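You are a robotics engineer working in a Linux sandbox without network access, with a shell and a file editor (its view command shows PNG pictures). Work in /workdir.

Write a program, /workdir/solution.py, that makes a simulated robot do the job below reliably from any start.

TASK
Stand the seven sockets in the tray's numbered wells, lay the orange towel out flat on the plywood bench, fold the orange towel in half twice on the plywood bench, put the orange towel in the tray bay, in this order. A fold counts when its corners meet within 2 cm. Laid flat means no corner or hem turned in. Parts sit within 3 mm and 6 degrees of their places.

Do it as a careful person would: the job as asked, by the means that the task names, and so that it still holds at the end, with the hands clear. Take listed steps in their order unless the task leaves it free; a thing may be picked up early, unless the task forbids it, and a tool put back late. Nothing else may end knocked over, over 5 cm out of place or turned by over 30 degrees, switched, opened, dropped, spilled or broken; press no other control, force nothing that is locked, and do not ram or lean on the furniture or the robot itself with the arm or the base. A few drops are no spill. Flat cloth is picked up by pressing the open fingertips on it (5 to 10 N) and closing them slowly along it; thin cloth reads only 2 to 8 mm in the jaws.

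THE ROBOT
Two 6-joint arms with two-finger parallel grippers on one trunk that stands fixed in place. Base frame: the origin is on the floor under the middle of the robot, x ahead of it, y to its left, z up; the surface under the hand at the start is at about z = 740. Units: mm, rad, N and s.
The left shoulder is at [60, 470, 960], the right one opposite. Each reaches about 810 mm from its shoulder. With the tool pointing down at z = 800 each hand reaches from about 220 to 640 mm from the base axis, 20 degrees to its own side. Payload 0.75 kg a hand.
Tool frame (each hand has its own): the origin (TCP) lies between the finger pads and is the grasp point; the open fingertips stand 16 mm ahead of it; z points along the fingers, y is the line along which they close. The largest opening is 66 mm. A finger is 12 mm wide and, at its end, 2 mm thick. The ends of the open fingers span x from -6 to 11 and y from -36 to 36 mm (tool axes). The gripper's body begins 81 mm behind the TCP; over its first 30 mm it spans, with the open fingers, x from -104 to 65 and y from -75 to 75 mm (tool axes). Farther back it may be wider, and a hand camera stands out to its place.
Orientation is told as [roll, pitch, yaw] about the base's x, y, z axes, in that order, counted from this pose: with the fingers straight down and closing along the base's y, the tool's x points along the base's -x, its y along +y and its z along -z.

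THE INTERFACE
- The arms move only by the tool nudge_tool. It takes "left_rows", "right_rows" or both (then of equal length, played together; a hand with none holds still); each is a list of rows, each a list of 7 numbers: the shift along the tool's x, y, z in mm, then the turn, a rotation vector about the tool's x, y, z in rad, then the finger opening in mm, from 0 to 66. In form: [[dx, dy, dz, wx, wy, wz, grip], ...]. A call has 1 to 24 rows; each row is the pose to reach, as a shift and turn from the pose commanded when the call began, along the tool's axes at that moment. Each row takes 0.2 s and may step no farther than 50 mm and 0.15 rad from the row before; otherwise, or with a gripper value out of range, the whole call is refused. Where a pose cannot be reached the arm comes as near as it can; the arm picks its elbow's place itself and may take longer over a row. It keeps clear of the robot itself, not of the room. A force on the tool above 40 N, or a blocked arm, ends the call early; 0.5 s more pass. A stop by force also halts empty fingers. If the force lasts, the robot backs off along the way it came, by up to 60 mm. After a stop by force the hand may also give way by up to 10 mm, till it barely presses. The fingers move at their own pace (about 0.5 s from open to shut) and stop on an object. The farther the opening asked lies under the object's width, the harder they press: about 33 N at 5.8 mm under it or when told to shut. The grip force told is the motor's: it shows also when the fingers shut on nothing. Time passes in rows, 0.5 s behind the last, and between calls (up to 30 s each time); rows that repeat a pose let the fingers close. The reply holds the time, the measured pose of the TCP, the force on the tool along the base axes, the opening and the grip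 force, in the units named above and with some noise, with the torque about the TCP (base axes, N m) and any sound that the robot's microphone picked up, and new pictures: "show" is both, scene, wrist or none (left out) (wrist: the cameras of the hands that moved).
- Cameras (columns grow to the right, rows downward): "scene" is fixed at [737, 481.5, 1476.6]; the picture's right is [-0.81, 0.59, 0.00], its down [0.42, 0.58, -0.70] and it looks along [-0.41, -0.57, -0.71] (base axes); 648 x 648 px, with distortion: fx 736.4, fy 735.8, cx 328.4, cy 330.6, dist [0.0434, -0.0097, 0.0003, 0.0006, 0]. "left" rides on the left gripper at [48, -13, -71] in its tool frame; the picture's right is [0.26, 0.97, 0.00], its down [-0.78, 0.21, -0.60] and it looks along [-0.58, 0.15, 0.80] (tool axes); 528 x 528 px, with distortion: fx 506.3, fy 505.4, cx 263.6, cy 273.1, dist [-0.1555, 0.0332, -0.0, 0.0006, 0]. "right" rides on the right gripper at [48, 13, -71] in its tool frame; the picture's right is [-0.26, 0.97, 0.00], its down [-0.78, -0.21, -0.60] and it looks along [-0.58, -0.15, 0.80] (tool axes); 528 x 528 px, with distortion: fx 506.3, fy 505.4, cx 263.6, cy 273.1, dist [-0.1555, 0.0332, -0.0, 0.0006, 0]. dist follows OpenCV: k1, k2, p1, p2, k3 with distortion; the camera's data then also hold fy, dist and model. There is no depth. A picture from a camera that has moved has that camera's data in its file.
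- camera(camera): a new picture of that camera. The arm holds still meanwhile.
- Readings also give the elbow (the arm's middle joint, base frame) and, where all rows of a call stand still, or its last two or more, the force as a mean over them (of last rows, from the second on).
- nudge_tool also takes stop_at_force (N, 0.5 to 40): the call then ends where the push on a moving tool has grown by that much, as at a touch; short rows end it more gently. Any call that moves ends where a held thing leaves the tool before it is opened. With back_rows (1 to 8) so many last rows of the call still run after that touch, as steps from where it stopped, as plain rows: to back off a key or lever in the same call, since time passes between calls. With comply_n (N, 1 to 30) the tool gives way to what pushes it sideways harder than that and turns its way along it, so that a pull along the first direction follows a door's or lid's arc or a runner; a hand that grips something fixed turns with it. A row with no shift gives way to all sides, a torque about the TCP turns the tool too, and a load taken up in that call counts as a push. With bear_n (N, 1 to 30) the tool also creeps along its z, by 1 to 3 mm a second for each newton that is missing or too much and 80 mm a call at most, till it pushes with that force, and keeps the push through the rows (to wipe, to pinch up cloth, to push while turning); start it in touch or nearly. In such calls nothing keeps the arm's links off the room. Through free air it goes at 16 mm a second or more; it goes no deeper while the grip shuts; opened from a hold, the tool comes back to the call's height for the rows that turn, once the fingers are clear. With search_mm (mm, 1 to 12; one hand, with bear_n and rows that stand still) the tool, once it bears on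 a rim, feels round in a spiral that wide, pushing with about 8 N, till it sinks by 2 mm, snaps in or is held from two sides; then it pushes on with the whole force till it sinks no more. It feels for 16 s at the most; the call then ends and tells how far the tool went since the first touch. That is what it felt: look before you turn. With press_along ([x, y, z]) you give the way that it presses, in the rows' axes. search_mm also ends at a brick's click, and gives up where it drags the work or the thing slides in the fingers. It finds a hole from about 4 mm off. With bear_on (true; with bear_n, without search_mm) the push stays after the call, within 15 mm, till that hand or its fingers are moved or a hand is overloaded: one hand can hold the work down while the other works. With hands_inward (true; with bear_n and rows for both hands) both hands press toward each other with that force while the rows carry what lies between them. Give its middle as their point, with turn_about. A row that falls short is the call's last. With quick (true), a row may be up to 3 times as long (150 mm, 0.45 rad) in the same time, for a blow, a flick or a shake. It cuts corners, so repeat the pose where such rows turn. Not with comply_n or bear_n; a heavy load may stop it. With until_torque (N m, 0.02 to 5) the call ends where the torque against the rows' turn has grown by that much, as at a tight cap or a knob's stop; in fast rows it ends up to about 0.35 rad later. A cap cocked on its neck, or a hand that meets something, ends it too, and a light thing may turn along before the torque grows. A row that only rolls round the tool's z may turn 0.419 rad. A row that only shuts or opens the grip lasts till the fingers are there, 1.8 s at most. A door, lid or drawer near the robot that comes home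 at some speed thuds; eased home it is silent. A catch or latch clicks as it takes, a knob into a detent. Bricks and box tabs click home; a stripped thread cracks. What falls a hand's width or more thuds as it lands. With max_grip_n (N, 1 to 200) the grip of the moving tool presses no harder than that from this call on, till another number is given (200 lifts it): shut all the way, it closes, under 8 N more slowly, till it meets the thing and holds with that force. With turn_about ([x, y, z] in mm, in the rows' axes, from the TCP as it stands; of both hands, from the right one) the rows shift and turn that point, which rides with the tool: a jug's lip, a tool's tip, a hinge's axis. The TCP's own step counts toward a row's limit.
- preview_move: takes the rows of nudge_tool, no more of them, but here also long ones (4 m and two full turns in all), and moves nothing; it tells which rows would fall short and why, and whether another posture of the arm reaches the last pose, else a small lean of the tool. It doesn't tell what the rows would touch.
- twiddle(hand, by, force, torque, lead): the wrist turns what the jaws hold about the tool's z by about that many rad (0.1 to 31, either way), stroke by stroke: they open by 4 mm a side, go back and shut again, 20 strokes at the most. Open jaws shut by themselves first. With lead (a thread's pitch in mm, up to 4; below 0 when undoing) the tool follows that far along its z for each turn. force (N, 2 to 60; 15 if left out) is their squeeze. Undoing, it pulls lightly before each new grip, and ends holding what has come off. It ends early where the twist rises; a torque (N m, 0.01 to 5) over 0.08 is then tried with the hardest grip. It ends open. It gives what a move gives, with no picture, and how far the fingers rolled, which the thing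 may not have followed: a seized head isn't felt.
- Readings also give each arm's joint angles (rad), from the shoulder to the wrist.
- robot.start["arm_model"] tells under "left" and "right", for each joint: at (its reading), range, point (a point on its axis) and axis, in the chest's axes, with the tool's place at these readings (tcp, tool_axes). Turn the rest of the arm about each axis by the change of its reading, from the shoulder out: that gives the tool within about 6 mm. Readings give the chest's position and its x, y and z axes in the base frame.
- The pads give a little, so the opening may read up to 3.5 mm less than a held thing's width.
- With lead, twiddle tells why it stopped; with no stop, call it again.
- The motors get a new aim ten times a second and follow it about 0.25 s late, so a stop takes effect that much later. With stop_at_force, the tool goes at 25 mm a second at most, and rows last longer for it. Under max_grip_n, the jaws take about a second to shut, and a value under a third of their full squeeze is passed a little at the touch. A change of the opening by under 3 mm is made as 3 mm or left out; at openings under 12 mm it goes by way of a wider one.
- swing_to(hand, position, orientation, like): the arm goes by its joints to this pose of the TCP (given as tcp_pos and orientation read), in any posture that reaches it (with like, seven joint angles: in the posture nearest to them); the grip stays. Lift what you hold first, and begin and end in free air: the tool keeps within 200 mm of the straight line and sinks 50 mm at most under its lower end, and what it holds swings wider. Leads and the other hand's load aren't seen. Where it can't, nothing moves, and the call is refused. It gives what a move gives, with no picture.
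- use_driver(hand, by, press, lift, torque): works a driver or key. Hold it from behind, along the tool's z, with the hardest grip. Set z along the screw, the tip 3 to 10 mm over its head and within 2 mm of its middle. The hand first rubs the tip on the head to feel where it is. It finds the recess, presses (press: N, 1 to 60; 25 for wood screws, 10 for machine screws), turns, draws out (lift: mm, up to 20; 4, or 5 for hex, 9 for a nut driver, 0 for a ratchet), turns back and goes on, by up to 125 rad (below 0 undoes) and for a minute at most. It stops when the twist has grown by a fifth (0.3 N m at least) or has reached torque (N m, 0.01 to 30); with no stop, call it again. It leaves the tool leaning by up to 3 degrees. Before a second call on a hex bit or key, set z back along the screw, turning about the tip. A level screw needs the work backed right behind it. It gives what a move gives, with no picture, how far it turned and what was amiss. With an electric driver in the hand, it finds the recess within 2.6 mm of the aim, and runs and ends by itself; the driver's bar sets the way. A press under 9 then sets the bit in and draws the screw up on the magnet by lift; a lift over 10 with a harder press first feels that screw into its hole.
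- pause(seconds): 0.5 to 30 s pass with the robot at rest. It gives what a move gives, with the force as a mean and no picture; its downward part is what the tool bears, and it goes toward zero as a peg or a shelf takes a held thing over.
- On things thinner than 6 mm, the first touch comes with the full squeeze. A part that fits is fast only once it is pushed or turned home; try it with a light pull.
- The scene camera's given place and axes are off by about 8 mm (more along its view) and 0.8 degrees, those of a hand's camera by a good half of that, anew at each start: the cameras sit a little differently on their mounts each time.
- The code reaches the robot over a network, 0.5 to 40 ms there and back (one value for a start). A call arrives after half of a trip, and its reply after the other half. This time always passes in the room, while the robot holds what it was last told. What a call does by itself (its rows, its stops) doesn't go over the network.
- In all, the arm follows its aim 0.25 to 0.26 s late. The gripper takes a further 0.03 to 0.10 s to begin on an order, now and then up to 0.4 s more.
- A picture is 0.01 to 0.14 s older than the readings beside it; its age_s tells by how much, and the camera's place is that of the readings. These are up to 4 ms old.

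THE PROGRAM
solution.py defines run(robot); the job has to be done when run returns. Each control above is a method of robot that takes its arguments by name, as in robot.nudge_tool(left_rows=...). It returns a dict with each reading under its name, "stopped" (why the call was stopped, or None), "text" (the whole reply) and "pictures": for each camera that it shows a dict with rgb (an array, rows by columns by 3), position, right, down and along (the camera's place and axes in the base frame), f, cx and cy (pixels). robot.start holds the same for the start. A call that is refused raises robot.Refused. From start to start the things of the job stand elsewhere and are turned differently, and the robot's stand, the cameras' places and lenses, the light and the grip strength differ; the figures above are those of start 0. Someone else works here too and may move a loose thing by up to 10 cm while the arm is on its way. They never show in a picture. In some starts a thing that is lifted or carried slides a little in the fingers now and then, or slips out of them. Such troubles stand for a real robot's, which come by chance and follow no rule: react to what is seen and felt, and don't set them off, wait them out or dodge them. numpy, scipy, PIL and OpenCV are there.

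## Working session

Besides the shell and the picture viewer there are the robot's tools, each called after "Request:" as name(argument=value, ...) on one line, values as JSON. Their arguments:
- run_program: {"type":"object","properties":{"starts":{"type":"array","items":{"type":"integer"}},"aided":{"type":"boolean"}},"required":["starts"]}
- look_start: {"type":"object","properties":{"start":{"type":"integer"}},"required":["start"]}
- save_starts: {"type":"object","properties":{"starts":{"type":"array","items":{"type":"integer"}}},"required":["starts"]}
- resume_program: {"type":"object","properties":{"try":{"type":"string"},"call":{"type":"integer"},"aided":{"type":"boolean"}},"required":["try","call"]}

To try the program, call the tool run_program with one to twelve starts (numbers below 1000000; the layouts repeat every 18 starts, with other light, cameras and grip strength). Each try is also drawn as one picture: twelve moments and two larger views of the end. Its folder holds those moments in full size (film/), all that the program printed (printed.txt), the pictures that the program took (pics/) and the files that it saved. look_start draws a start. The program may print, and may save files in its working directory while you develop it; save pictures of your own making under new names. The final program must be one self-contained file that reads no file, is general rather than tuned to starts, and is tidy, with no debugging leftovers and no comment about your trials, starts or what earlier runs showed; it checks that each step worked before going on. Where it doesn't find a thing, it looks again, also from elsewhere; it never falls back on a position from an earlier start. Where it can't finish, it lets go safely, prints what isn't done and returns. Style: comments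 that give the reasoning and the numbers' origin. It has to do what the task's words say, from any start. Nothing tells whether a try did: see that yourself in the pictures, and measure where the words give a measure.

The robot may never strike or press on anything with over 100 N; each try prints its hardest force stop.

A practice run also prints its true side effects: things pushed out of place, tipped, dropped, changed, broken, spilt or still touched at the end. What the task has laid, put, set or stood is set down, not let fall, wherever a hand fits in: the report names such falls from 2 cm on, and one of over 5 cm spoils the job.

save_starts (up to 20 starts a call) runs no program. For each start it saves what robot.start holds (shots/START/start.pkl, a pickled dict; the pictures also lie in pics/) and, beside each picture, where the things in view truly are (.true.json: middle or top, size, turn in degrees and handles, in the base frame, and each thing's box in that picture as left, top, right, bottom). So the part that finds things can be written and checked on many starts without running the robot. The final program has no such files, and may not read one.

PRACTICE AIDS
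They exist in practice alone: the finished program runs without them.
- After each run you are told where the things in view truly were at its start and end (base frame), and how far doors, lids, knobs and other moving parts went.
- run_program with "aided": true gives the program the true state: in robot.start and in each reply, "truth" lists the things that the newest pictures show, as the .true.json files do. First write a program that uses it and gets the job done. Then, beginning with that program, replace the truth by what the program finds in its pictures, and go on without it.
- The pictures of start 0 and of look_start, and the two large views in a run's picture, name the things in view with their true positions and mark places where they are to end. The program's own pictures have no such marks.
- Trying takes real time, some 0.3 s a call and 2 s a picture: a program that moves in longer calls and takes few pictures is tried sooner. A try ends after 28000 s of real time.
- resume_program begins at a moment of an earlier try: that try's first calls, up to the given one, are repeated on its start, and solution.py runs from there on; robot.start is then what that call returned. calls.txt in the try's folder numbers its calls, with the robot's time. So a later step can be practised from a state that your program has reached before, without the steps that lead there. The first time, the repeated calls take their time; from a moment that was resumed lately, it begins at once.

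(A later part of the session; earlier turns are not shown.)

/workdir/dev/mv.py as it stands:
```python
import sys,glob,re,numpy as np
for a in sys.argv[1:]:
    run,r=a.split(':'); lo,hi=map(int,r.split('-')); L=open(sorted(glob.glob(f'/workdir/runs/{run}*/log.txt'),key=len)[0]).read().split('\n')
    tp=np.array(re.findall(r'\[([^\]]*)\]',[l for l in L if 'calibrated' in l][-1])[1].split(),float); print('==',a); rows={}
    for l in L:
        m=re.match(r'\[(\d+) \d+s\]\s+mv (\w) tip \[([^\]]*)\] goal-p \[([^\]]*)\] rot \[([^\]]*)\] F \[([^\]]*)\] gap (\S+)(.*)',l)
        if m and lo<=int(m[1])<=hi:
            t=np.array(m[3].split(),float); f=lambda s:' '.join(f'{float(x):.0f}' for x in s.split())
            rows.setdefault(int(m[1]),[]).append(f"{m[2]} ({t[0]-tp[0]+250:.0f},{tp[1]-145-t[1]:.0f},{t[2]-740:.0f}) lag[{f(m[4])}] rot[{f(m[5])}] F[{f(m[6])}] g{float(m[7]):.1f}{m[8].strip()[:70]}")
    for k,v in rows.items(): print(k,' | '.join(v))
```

```bash
cd /workdir; python3 dev/r5.py 049 "al seen,al pinched,hem over,hem laid,f1 drawn,al start,f2 pinched,f2 over,f1 start,al missed,packet seen" ; echo; python3 dev/r5.py 048 "al seen,al pinched,hem over,hem laid,f1 drawn,al start,f2 pinched,f2 over,f1 start,al missed,packet seen"
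```

```text
== 049_start137
#485 f2 laid lo[[46,38,3],[61,31,30]] up[[52,27,10],[43,26,18]]
#501 st pinched lo[[64,53,16],[66,69,56]] up[[79,42,18],[63,43,34]] tip[[117,82,11]] g[9.5]
#506 st over lo[[197,-229,11],[230,-223,83]] up[[230,-250,19],[222,-248,67]] tip[[261,-212,25]] g[7.6]
#509 st laid lo[[197,-227,11],[221,-266,33]] up[[219,-254,11],[212,-267,11]]
#516 bay seen top [221,-264,32] outer [213,-267,32] est None SPREAD 46
#784 f2 laid lo[[27,32,3],[36,31,27]] up[[31,28,8],[31,12,13]]
#799 st pinched lo[[56,35,3],[53,65,50]] up[[67,39,16],[61,32,31]] tip[[101,73,10]] g[9.9]
#804 st over lo[[220,-222,11],[217,-221,67]] up[[230,-241,22],[225,-249,48]] tip[[262,-209,27]] g[6.8]
#807 st laid lo[[221,-224,11],[213,-255,25]] up[[215,-245,11],[213,-262,11]]
#812 bay seen top [214,-261,32] outer [214,-261,32] est None SPREAD 39
== 049_start141
#419 f2 laid lo[[31,34,3],[32,36,20]] up[[33,33,9],[27,21,15]]
#434 st pinched lo[[50,41,3],[45,56,43]] up[[51,44,13],[50,36,18]] tip[[94,74,10]] g[10.2]
#439 st over lo[[260,-248,27],[225,-225,71]] up[[225,-239,31],[227,-247,45]] tip[[262,-209,26]] g[8.7]
#442 st laid lo[[256,-255,18],[220,-251,42]] up[[225,-244,13],[218,-267,30]]
#447 bay seen top [217,-250,32] outer [216,-269,32] est None SPREAD 40
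#697 f2 laid lo[[36,35,3],[41,34,22]] up[[40,28,8],[40,22,18]]
#712 st pinched lo[[55,46,3],[49,64,42]] up[[53,49,15],[57,39,21]] tip[[103,71,10]] g[9.9]
#717 st over lo[[185,-214,11],[223,-217,71]] up[[223,-241,35],[235,-249,42]] tip[[263,-213,24]] g[8.1]
#720 st laid lo[[185,-214,11],[215,-252,29]] up[[217,-248,11],[220,-262,15]]
#725 bay seen top [213,-252,32] outer [216,-264,32] est None SPREAD 59
== 049_start146
#389 f2 laid lo[[43,31,3],[45,35,20]] up[[47,23,9],[42,23,17]]
#404 st pinched lo[[74,37,5],[59,60,50]] up[[79,34,11],[70,31,18]] tip[[108,76,9]] g[14.5]
#409 st over lo[[228,-240,17],[210,-210,66]] up[[233,-239,24],[221,-240,27]] tip[[262,-206,29]] g[9.0]
#412 st laid lo[[232,-257,12],[216,-244,26]] up[[219,-247,11],[210,-249,13]]
#417 bay seen top [216,-248,32] outer [213,-249,32] est None SPREAD 23
#755 f2 laid lo[[30,25,3],[32,24,20]] up[[35,14,9],[26,18,14]]
#770 st pinched lo[[64,33,4],[43,57,53]] up[[64,29,20],[55,24,24]] tip[[97,68,9]] g[13.9]
#775 st over lo[[244,-244,22],[204,-213,65]] up[[225,-240,32],[219,-246,42]] tip[[263,-206,30]] g[9.0]
#778 st laid lo[[249,-251,11],[211,-257,20]] up[[218,-253,11],[213,-268,12]]
#783 bay seen top [208,-257,32] outer [209,-268,32] est None SPREAD 40
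== 049_start148
#422 f2 laid lo[[80,-12,3],[-26,183,-12]] up[[81,-5,18],[79,4,25]]
#776 f2 laid lo[[-26,48,-39],[-25,48,19]] up[[-18,33,3],[-23,31,12]]
#792 st pinched lo[[-20,40,-13],[-7,70,48]] up[[-1,52,15],[-3,46,32]] tip[[38,70,10]] g[10.9]
#797 st over lo[[210,-248,19],[210,-206,61]] up[[221,-231,27],[219,-235,49]] tip[[263,-206,28]] g[9.7]
#800 st laid lo[[195,-243,15],[204,-236,29]] up[[216,-246,16],[213,-254,20]]
#805 bay seen top [206,-237,32] outer [199,-256,32] est None SPREAD 21
== 049_start151
#552 f2 laid lo[[50,29,3],[49,26,18]] up[[59,23,8],[42,19,10]]
#566 st pinched lo[[75,37,18],[72,42,54]] up[[79,40,27],[75,37,54]] tip[[110,60,7]] g[10.5]
#572 st over lo[[342,-82,11],[305,-67,81]] up[[300,-55,41],[305,-63,75]] tip[[284,-81,23]] g[7.8]
#575 st laid lo[[342,-85,11],[322,-31,20]] up[[318,-46,11],[321,-29,15]]
== 049_start169
#546 f2 laid lo[[35,35,3],[25,44,23]] up[[22,39,3],[25,25,18]]
#560 st pinched lo[[48,32,3],[27,59,44]] up[[26,41,24],[31,33,34]] tip[[85,59,7]] g[13.0]
#566 st over lo[[326,-58,11],[329,-69,65]] up[[346,-61,20],[318,-46,58]] tip[[283,-85,25]] g[9.8]
#569 st laid lo[[339,-54,11],[337,-43,23]] up[[354,-61,11],[335,-29,12]]
#577 bay seen top [335,-40,32] outer [347,-28,32] est None SPREAD 37

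== 048_start112
#427 f2 laid lo[[49,29,3],[69,32,23]] up[[60,21,9],[59,33,16]]
#442 st pinched lo[[85,29,7],[88,59,52]] up[[92,37,31],[87,56,46]] tip[[125,67,8]] g[12.2]
#447 st over lo[[224,-256,11],[234,-228,75]] up[[232,-246,53],[228,-230,71]] tip[[263,-216,28]] g[9.0]
#450 st laid lo[[210,-258,11],[225,-259,29]] up[[224,-266,17],[225,-265,23]]
#455 bay seen top [226,-264,32] outer [218,-269,32] est None SPREAD 17
#676 f2 laid lo[[50,30,3],[68,44,32]] up[[57,23,10],[60,36,15]]
#691 st pinched lo[[87,37,16],[95,68,48]] up[[85,44,38],[88,60,47]] tip[[119,65,7]] g[11.9]
#696 st over lo[[217,-250,21],[235,-205,62]] up[[229,-234,56],[232,-221,62]] tip[[262,-212,24]] g[10.4]
#699 st laid lo[[215,-256,11],[223,-249,34]] up[[219,-265,17],[225,-261,23]]
#704 bay seen top [225,-249,32] outer [222,-263,32] est None SPREAD 16
== 048_start113
#440 f2 laid lo[[45,26,3],[64,40,47]] up[[43,31,8],[48,35,26]]
#457 st pinched lo[[67,37,3],[66,49,47]] up[[61,38,9],[64,36,15]] tip[[113,62,8]] g[13.9]
#462 st over lo[[194,-233,11],[209,-207,57]] up[[211,-242,16],[213,-233,34]] tip[[262,-211,27]] g[9.3]
#465 st laid lo[[194,-238,11],[205,-230,48]] up[[208,-249,16],[207,-243,29]]
#470 bay seen top [205,-229,32] outer [193,-247,32] est None SPREAD 19
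#748 f2 laid lo[[60,22,3],[66,27,27]] up[[66,16,8],[62,19,12]]
#763 st pinched lo[[71,46,13],[77,50,45]] up[[79,33,19],[72,38,33]] tip[[107,55,8]] g[12.2]
#768 st over lo[[216,-233,23],[219,-217,65]] up[[222,-235,30],[220,-231,58]] tip[[246,-211,29]] g[9.8]
#771 st laid lo[[218,-241,11],[213,-246,31]] up[[220,-255,11],[217,-255,18]]
#776 bay seen top [211,-247,32] outer [216,-255,32] est None SPREAD 14
== 048_start116
== 048_start121
#512 f2 laid lo[[36,16,3],[49,15,29]] up[[45,14,8],[42,12,13]]
#527 st pinched lo[[64,23,3],[64,52,57]] up[[64,25,15],[58,27,22]] tip[[110,62,9]] g[13.0]
#532 st over lo[[223,-252,27],[229,-213,83]] up[[234,-249,43],[218,-239,51]] tip[[262,-213,29]] g[7.8]
#535 st laid lo[[223,-265,11],[221,-263,34]] up[[221,-267,16],[214,-264,17]]
#540 bay seen top [218,-266,32] outer [211,-266,32] est None SPREAD 9
#852 f2 laid lo[[9,24,3],[28,20,23]] up[[26,14,10],[24,8,17]]
#867 st pinched lo[[25,24,3],[48,45,48]] up[[43,26,26],[46,24,38]] tip[[95,50,12]] g[9.3]
#872 st over lo[[157,-94,73],[214,-211,52]] up[[214,-229,28],[206,-230,35]] tip[[261,-213,28]] g[6.8]
#875 st laid lo[[157,-94,72],[209,-226,23]] up[[213,-232,11],[206,-236,16]]
#880 bay seen top [206,-226,32] outer [205,-236,32] est None SPREAD 150
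== 048_start125
#470 f2 laid lo[[30,38,6],[39,42,29]] up[[40,34,10],[35,30,16]]
#485 st pinched lo[[52,35,15],[53,73,49]] up[[64,45,28],[56,50,43]] tip[[102,68,10]] g[12.6]
#490 st over lo[[218,-238,20],[217,-199,60]] up[[226,-227,43],[220,-221,61]] tip[[264,-216,27]] g[12.2]
#493 st laid lo[[218,-243,13],[217,-248,34]] up[[228,-250,16],[221,-258,19]]
#500 bay seen top [218,-250,32] outer [220,-259,32] est None SPREAD 15
== 048_start133
#504 f2 laid lo[[44,28,3],[54,25,21]] up[[45,23,8],[48,12,16]]
#518 st pinched lo[[67,19,6],[68,48,52]] up[[66,32,31],[72,22,36]] tip[[109,54,8]] g[11.3]
#524 st over lo[[285,-120,15],[290,-85,81]] up[[327,-59,47],[291,-62,78]] tip[[282,-79,26]] g[7.4]
#527 st laid lo[[285,-118,17],[296,-17,20]] up[[334,-42,12],[301,-10,19]]
```

```bash
cd /workdir/dev; cat zc.py; cat lib.py | head -60; python3 mv.py 049_start141:424-442 049_start146:394-412 048_start112:432-450 | cut -c1-220
```

```text
from lib import *
# zc.py ncols width RUN:call[:corner idx]... zoom round the true corners
n=int(sys.argv[1]); W=float(sys.argv[2]); w=1584//n; ims=[]; cache={}
for a in sys.argv[3:]:
    r,k,*rest=a.split(':')
    if r not in cache: cache[r]={v.call:v for v in views(r)}
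    v=cache[r][int(k)]; t=v.truth['orange towel']; C=np.array([mine(v,p) for p in t['own_corners']])
    m=C[[int(i) for i in (rest[0] if rest else '0123')]].mean(0)
    c=v.project(m); px=int(W*v.focal[0]/norm(m-v.pos))
    im=cv2.getRectSubPix(v.rgb,(px,px),tuple(map(float,c))); o=c-(px-1)/2
    im=cv2.resize(im,(w,w),interpolation=cv2.INTER_CUBIC)
    for p,col in zip(C,((0,255,0),(0,255,255),(255,255,255),(0,0,255))): dots(im,v,p[None],col,40,w/px,o)
    ims.append(label(im,f'{r[:3]} {k} {v.cam} {v.tag} d={norm(m-v.pos):.0f}'))
while len(ims)%n: ims.append(ims[0]*0)
cv2.imwrite('/tmp/o.png',np.vstack([np.hstack(ims[i:i+n]) for i in range(0,len(ims),n)])[...,::-1])
import glob, sys, pickle, json, time
import numpy as np
np.set_printoptions(precision=2, suppress=True, linewidth=200)
def dbg(*a): 
    if VERB[0]: print(*a)
VERB=[True]
def dbg_move(*a): pass
def dbg_pic(*a,**k): pass
def dbg_img(*a,**k): pass
dbg_scan=dbg_snap=dbg_img
for f in sorted(glob.glob('/workdir/src/[a-y]_*.py')): exec(compile(open(f).read(), f, 'exec'))
from vis import tile, start, truth, loadpic
def views(run):
    out=[]
    for d in pickle.load(open(sorted(glob.glob(f'/workdir/runs/{run}*/views.pkl'),key=len)[0],'rb')):
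        v=object.__new__(View); v.__dict__.update(d); v.rgb=cv2.imdecode(d['png'],1); n=v.rgb.shape[0]; v.edge_maps={}
        v.free=np.unpackbits(d['free'])[:n*n].reshape(n,n).astype(bool)
        v.tray=d['tray'] and Tray(*d['tray']); out.append(v)
    return out
def show(m): return np.ascontiguousarray(m[::-1,::-1])
def label(im,t): 
    im=im.copy(); cv2.putText(im,str(t),(4,16),0,.55,(0,0,0),3); cv2.putText(im,str(t),(4,16),0,.55,(255,255,0),1); return im
WORDS = dict(zip(SIZES, 'eleven thirteen fifteen seventeen nineteen twenty-two twenty-four'.split()))

def mine(v,p):
    T=v.truth['call-out tray']['centre']; return v.tray.place(p[0]-T[0],p[1]-T[1],p[2]-BENCH)
def sock(v,z): return v.truth[WORDS[z]+' millimetre socket']
def dots(im,v,P,col=(0,255,0),r=12,k=1,off=(0,0)):
    for p in v.project(P):
        if abs(p).max()<2000: cv2.circle(im,(int(((p[0]-off[0]+.5)*k-.5)*16),int(((p[1]-off[1]+.5)*k-.5)*16)),r,col,-1,cv2.LINE_AA,4)
def crop_socket(v,s,text='',n=300):
    P=s.outline(v.pos)[0]+s.top; px=v.project(P); c=(px.max(0)+px.min(0))/2; w=int(max(np.ptp(px,axis=0).max()*1.25,40)); o=(c-w/2).astype(int)
    im=cv2.getRectSubPix(v.rgb,(w,w),(o[0]+(w-1)/2,o[1]+(w-1)/2)); im=cv2.resize((255*(im/255.)**.7).astype(np.uint8),(n,n),interpolation=cv2.INTER_CUBIC)
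    dots(im,v,P,k=n/w,off=o,r=16); return label(im,text)
def thaw(o):
    if isinstance(o, dict) and '__cls__' in o:
        x = object.__new__(globals()[o['__cls__']]); x.__dict__.update({k: v for k, v in o.items() if k != '__cls__'}); return x
    return o
def cell(path='/workdir/runs/011_start7/ck_sockets.pkl', cls=None):
    n,st,tr=pickle.load(open(path,'rb'))
    c=object.__new__(cls or TowelWork); c.__dict__.update({k:thaw(v) for k,v in st.items()}); c.arms=(c.left,c.right); return c
== 049_start141:424-442
424 r (37,46,166) lag[6 -1 1] rot[0 -0 -1] F[1 0 1] g65.7
427 r (74,316,270) lag[4 -6 5] rot[-0 -1 -1] F[1 -0 1] g65.7
428 l (86,34,46) lag[1 -6 10] rot[-1 -0 -0] F[-2 4 1] g53.7
429 l (88,40,34) lag[-0 -7 10] rot[-1 -1 -0] F[-2 4 1] g53.7
430 l (87,41,23) lag[-0 -7 10] rot[-2 -0 -0] F[-2 5 1] g53.7
431 l (86,44,16) lag[0 -4 8] rot[-1 -0 -0] F[-1 1 2] g53.7
432 l (86,45,12) lag[1 -4 12] rot[-1 -0 0] F[-7 15 14] g54.6
433 l (93,72,10) lag[-6 6 -6] rot[2 1 -1] F[-1 3 10] g10.2
435 l (262,-50,236) lag[-0 1 27] rot[-2 -2 -0] F[-3 2 -2] g9.0
436 l (258,-173,44) lag[5 -1 14] rot[-1 -2 0] F[-5 4 1] g8.7
437 l (258,-188,27) lag[10 0 22] rot[-2 -2 1] F[4 -4 1] g8.7
438 l (262,-209,26) lag[10 3 21] rot[-2 -2 1] F[4 -4 1] g8.7
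440 l (264,-234,23) lag[9 -2 24] rot[-2 -3 0] F[4 -2 -2] g50.1
441 l (265,-235,86) lag[8 -2 31] rot[-2 -3 1] F[0 -1 -2] g50.1
== 049_start146:394-412
394 r (68,58,164) lag[3 0 -5] rot[-0 0 -0] F[0 0 2] g65.5
397 r (32,425,270) lag[2 -1 5] rot[-1 -0 -0] F[2 0 1] g65.5
398 l (107,41,50) lag[-4 -5 4] rot[-1 -0 -0] F[-2 3 0] g61.9
399 l (106,49,36) lag[-6 -3 2] rot[-1 -0 -0] F[1 -1 1] g61.9
400 l (103,46,20) lag[-6 -4 2] rot[-0 -0 -1] F[-0 -0 1] g61.9
401 l (101,44,10) lag[-4 -6 5] rot[-1 -1 -1] F[-4 6 3] g62.2
402 l (101,45,10) lag[-4 -6 5] rot[-1 -1 -1] F[-7 10 12] g62.8
403 l (108,75,9) lag[-6 4 -7] rot[2 1 0] F[-2 5 12] g14.5
405 l (259,-46,241) lag[3 6 22] rot[-2 -2 -0] F[-2 3 -2] g9.0
406 l (253,-169,35) lag[10 3 23] rot[-1 -2 1] F[6 -4 0] g9.0
407 l (262,-192,35) lag[11 1 24] rot[-2 -3 1] F[5 -1 -0] g8.8
408 l (262,-206,29) lag[11 7 21] rot[-1 -2 1] F[4 -4 1] g9.0
410 l (264,-229,26) lag[9 5 23] rot[-1 -3 1] F[4 -1 -2] g49.8
411 l (264,-231,92) lag[9 3 27] rot[-1 -3 1] F[1 0 -2] g49.8
== 048_start112:432-450
432 r (76,471,272) lag[3 -1 2] rot[-1 -1 0] F[1 -0 1] g65.9
433 l (79,39,165) lag[-0 -3 7] rot[-0 -0 -0] F[-3 3 0] g65.9
436 l (119,41,53) lag[-3 -2 0] rot[-0 -0 -1] F[1 -1 2] g54.0
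437 l (115,43,32) lag[-2 -2 -0] rot[-0 -0 -1] F[0 0 2] g54.0
438 l (115,43,19) lag[-1 -2 0] rot[-0 -0 -0] F[-0 0 2] g54.0
439 l (117,44,12) lag[-2 -0 -1] rot[-0 -0 -0] F[0 -1 1] g54.0
440 l (117,44,8) lag[-2 -0 4] rot[-0 -0 -0] F[-6 7 16] g54.7
441 l (124,67,8) lag[-7 -0 -6] rot[1 1 -0] F[0 3 10] g12.2
443 l (260,-41,236) lag[2 2 27] rot[-2 -2 0] F[4 -3 -0] g9.4
444 l (254,-175,45) lag[8 2 13] rot[-1 -2 0] F[1 -1 0] g9.0
445 l (259,-196,28) lag[11 1 20] rot[-1 -2 0] F[4 -1 -1] g9.0
446 l (263,-215,28) lag[11 2 20] rot[-1 -2 0] F[4 -1 -1] g9.0
448 l (264,-233,28) lag[9 3 19] rot[-1 -2 -0] F[3 -1 -2] g46.1
449 l (264,-235,94) lag[10 1 23] rot[-1 -3 0] F[1 0 -1] g46.1
```

```bash
cd /workdir/dev; python3 zc.py 4 260 049_start141:419 049_start141:434 049_start141:439 049_start141:442 049_start146:389 049_start146:404 049_start146:409 049_start146:412 048_start112:427 048_start112:442 048_start112:447 048_start112:450
```

```text
(no output)
```

View /tmp/o.png

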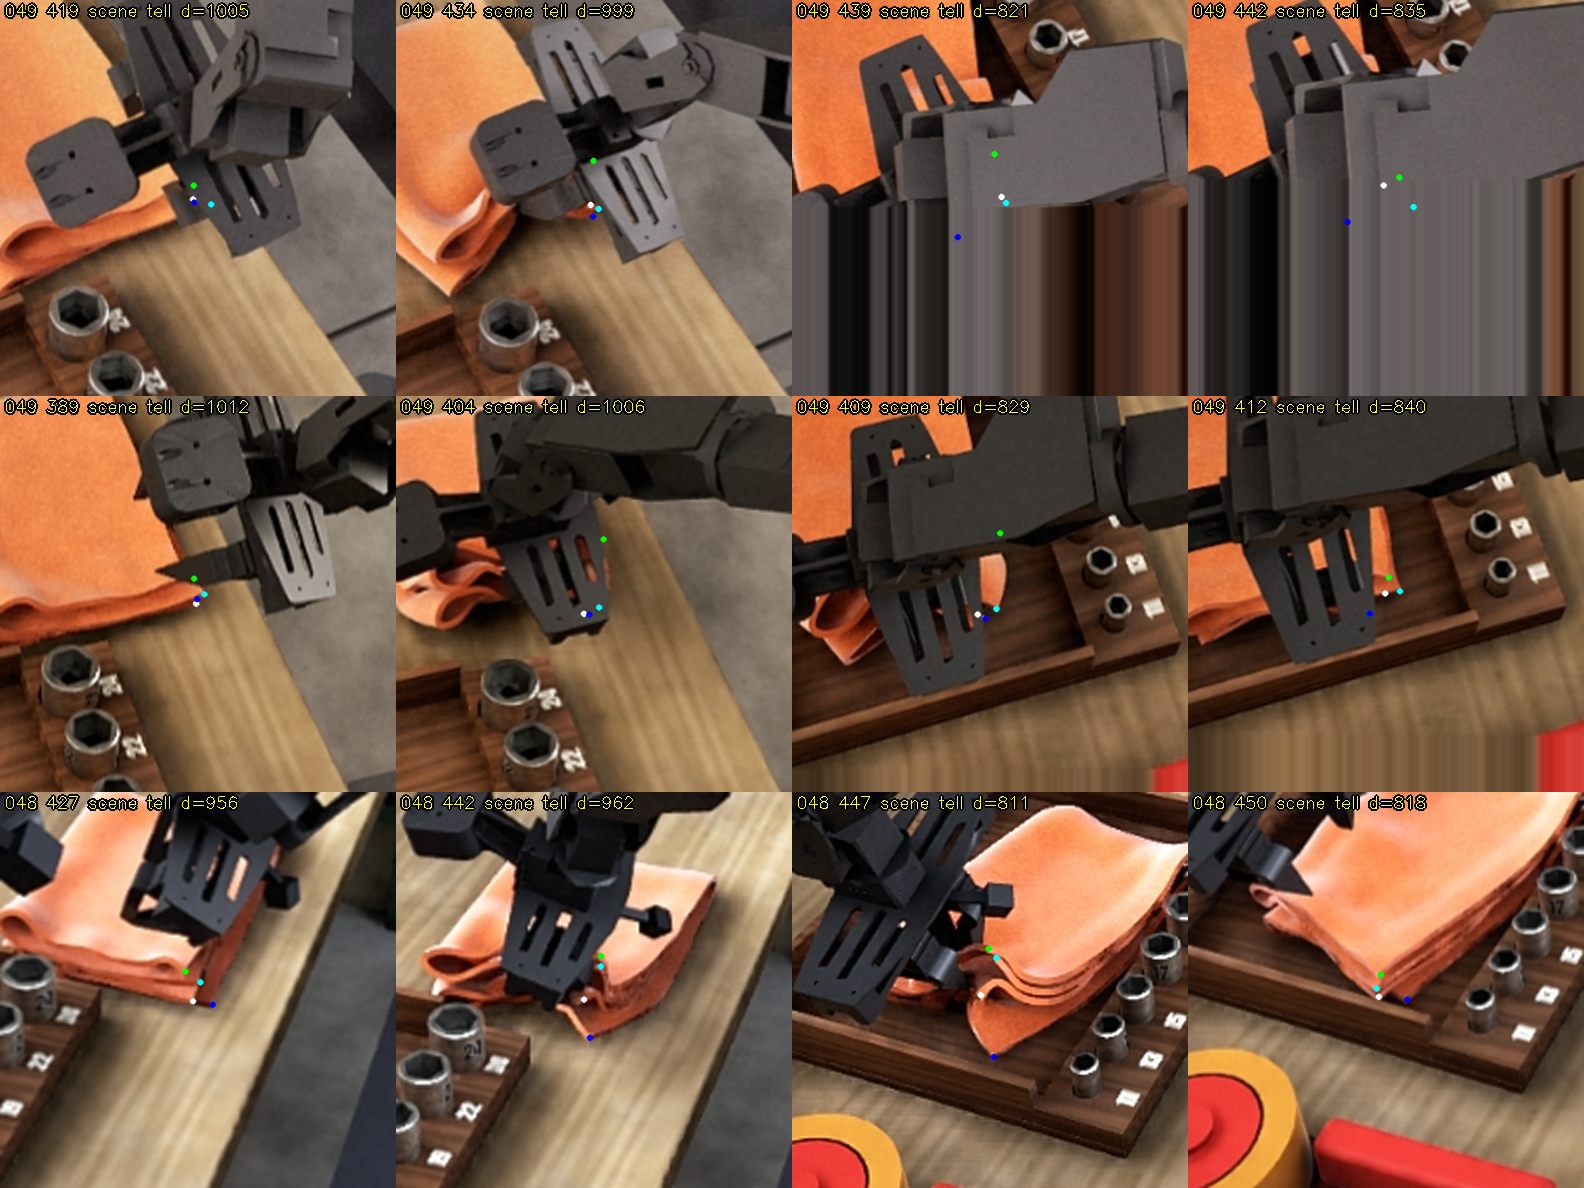

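```bash
cd /workdir; cp -r src src_bak_0150; cat dev/m6.py; grep -n "HEIGHT\b\|WELL_DEPTH\|TRAY_" src/c_tray.py | head -20; for s in 146 141 137 151 169; do grep -h "TOWEL f2 laid" runs/049_start$s/log.txt | head -1 | cut -c1-40; done; sed -n 262,276p src/f_towel.py; sed -n 392,398p runs/049_start146/calls.txt | cut -c1-150
```

```text
from mock import *
for ck in ('047_start115','048_start121','047_start105','047_start101','047_start91','048_start125','048_start113'):
  c=make(X,ck); print(ck,c.tray.pos)
  for x,y in ((30,20),(45,15),(45,28),(60,20),(60,35),(75,30)):
    sh=rect(c,x,y,148,217); a,b,cc,d=(t.point for t in sh.corners()); way=unit(b+cc-a-d); row=[]
    for op,drop,most in ((54,16,.31),(62,16,.31),(62,20,.31),(62,20,.45)):
        ok=[p for p in (0.42,0.36,0.3,0.24) if c.end_pose(c.left,a+p*(d-a),way,op,drop,most)]
        okr=[p for p in (0.42,0.36,0.3,0.24) if c.end_pose(c.right,a+p*(d-a),way,op,drop,most)]
        row.append(f"L{ok[:1]} R{okr[:1]}".ljust(17))
    print('  ',x,y,*row)
8:TRAY_HALF = np.array([135.0, 145.0])
9:TRAY_WALL_TOP, TRAY_ROW_TOP, TRAY_FLOOR, TRAY_WALL = 40.0, 22.2, 8.0, 8.0
10:TRAY_ROW_END, WELL_X, LABEL_X = -77.0, -99.0, -126.0
29:        return self.place(WELL_X, WELL_Y[size], TRAY_ROW_TOP)
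33:        over = np.abs((np.asarray(points)[..., :2] - self.pos[:2]) @ self.axes[:2, :2]) - TRAY_HALF
40:        sunk = self.local(point)[0] > TRAY_ROW_END or any(norm((self.well(size) - point)[:2]) < 5 for size in SIZES)
41:        return BENCH + (TRAY_FLOOR if sunk else TRAY_ROW_TOP)
44:        return np.array([self.place(x * TRAY_HALF[0], y * TRAY_HALF[1], z * (TRAY_WALL_TOP if x > 0 else TRAY_ROW_TOP))
46:                        + [self.place(TRAY_ROW_END, y * TRAY_HALF[1], TRAY_WALL_TOP) for y in (-1, 1)])
56:        (x, y), eye, outline = TRAY_HALF, self.local(eye), Outline()
57:        sides = [((-x, -y), (-x, y), (1, 0), TRAY_ROW_TOP, 30), ((x, -y), (x, y), (-1, 0), TRAY_WALL_TOP, 30)]
59:            sides += [((-x, s * y), (TRAY_ROW_END - 10, s * y), (0, -s), TRAY_ROW_TOP, 6),
60:                      ((TRAY_ROW_END, s * y), (x, s * y), (0, -s), TRAY_WALL_TOP, 22)]
74:    grey, seen = view.resample(grid.points(BENCH + TRAY_ROW_TOP), np.log(view.grey() + 0.15))
123:    yaws, here = tray.yaw + np.radians(np.arange(-10, 10.1, 1.25)), tray.place(WELL_X, 0, TRAY_ROW_TOP)
127:        guess = view.placed(here + back @ (view.pos - seen.place(WELL_X, 0, TRAY_ROW_TOP)) / scale, view.axes @ back.T)
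[389 690s] TOWEL f2 laid [[45, 35, 20], 
[419 696s] TOWEL f2 laid [[32, 36, 20], 
[485 879s] TOWEL f2 laid [[46, 38, 3], [
[552 1009s] TOWEL f2 laid [[50, 29, 3], 
[546 935s] TOWEL f2 laid [[25, 44, 23], 
        return not grid.read(blue, near).any() and self.clearance((pose[0] + 3 * UP, pose[1]), opening, self.in_wells()) > 3

    def pinch_pose(self, arm, point, along, goal=None, turned=0.0, opening=STRADDLE):
        """The best pose for a pinch whose ridge runs about along this direction, or None.

        The wrist must be left room to turn the cloth by an angle on its way to goal.
        """
        best, out = (np.inf, None), arm.outward(point)
        swing = 0.0 if goal is None else turned - wrap(arm.outward(goal) - out)
        for off in (0, -0.25, 0.25, -0.5, 0.5) if self.measure(point)[0] > 6 else ():
            towards = out + wrap(bearing(along) + off - out, np.pi)
            for yaw in (towards, towards + np.pi):
                spin = max(abs(wrap(yaw - out)), abs(wrap(yaw - out) + swing))
                pose = arm.holding_pose(point + THICK * UP, yaw, towards, most=0.7) if spin < 2.75 else None
                if pose and self.free_for(pose, opening):
392 697.0 s nudge_tool
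393 697.0 s camera
394 699.2 s nudge_tool
395 699.2 s camera
396 699.5 s camera
397 703.4 s nudge_tool
398 706.5 s nudge_tool
```

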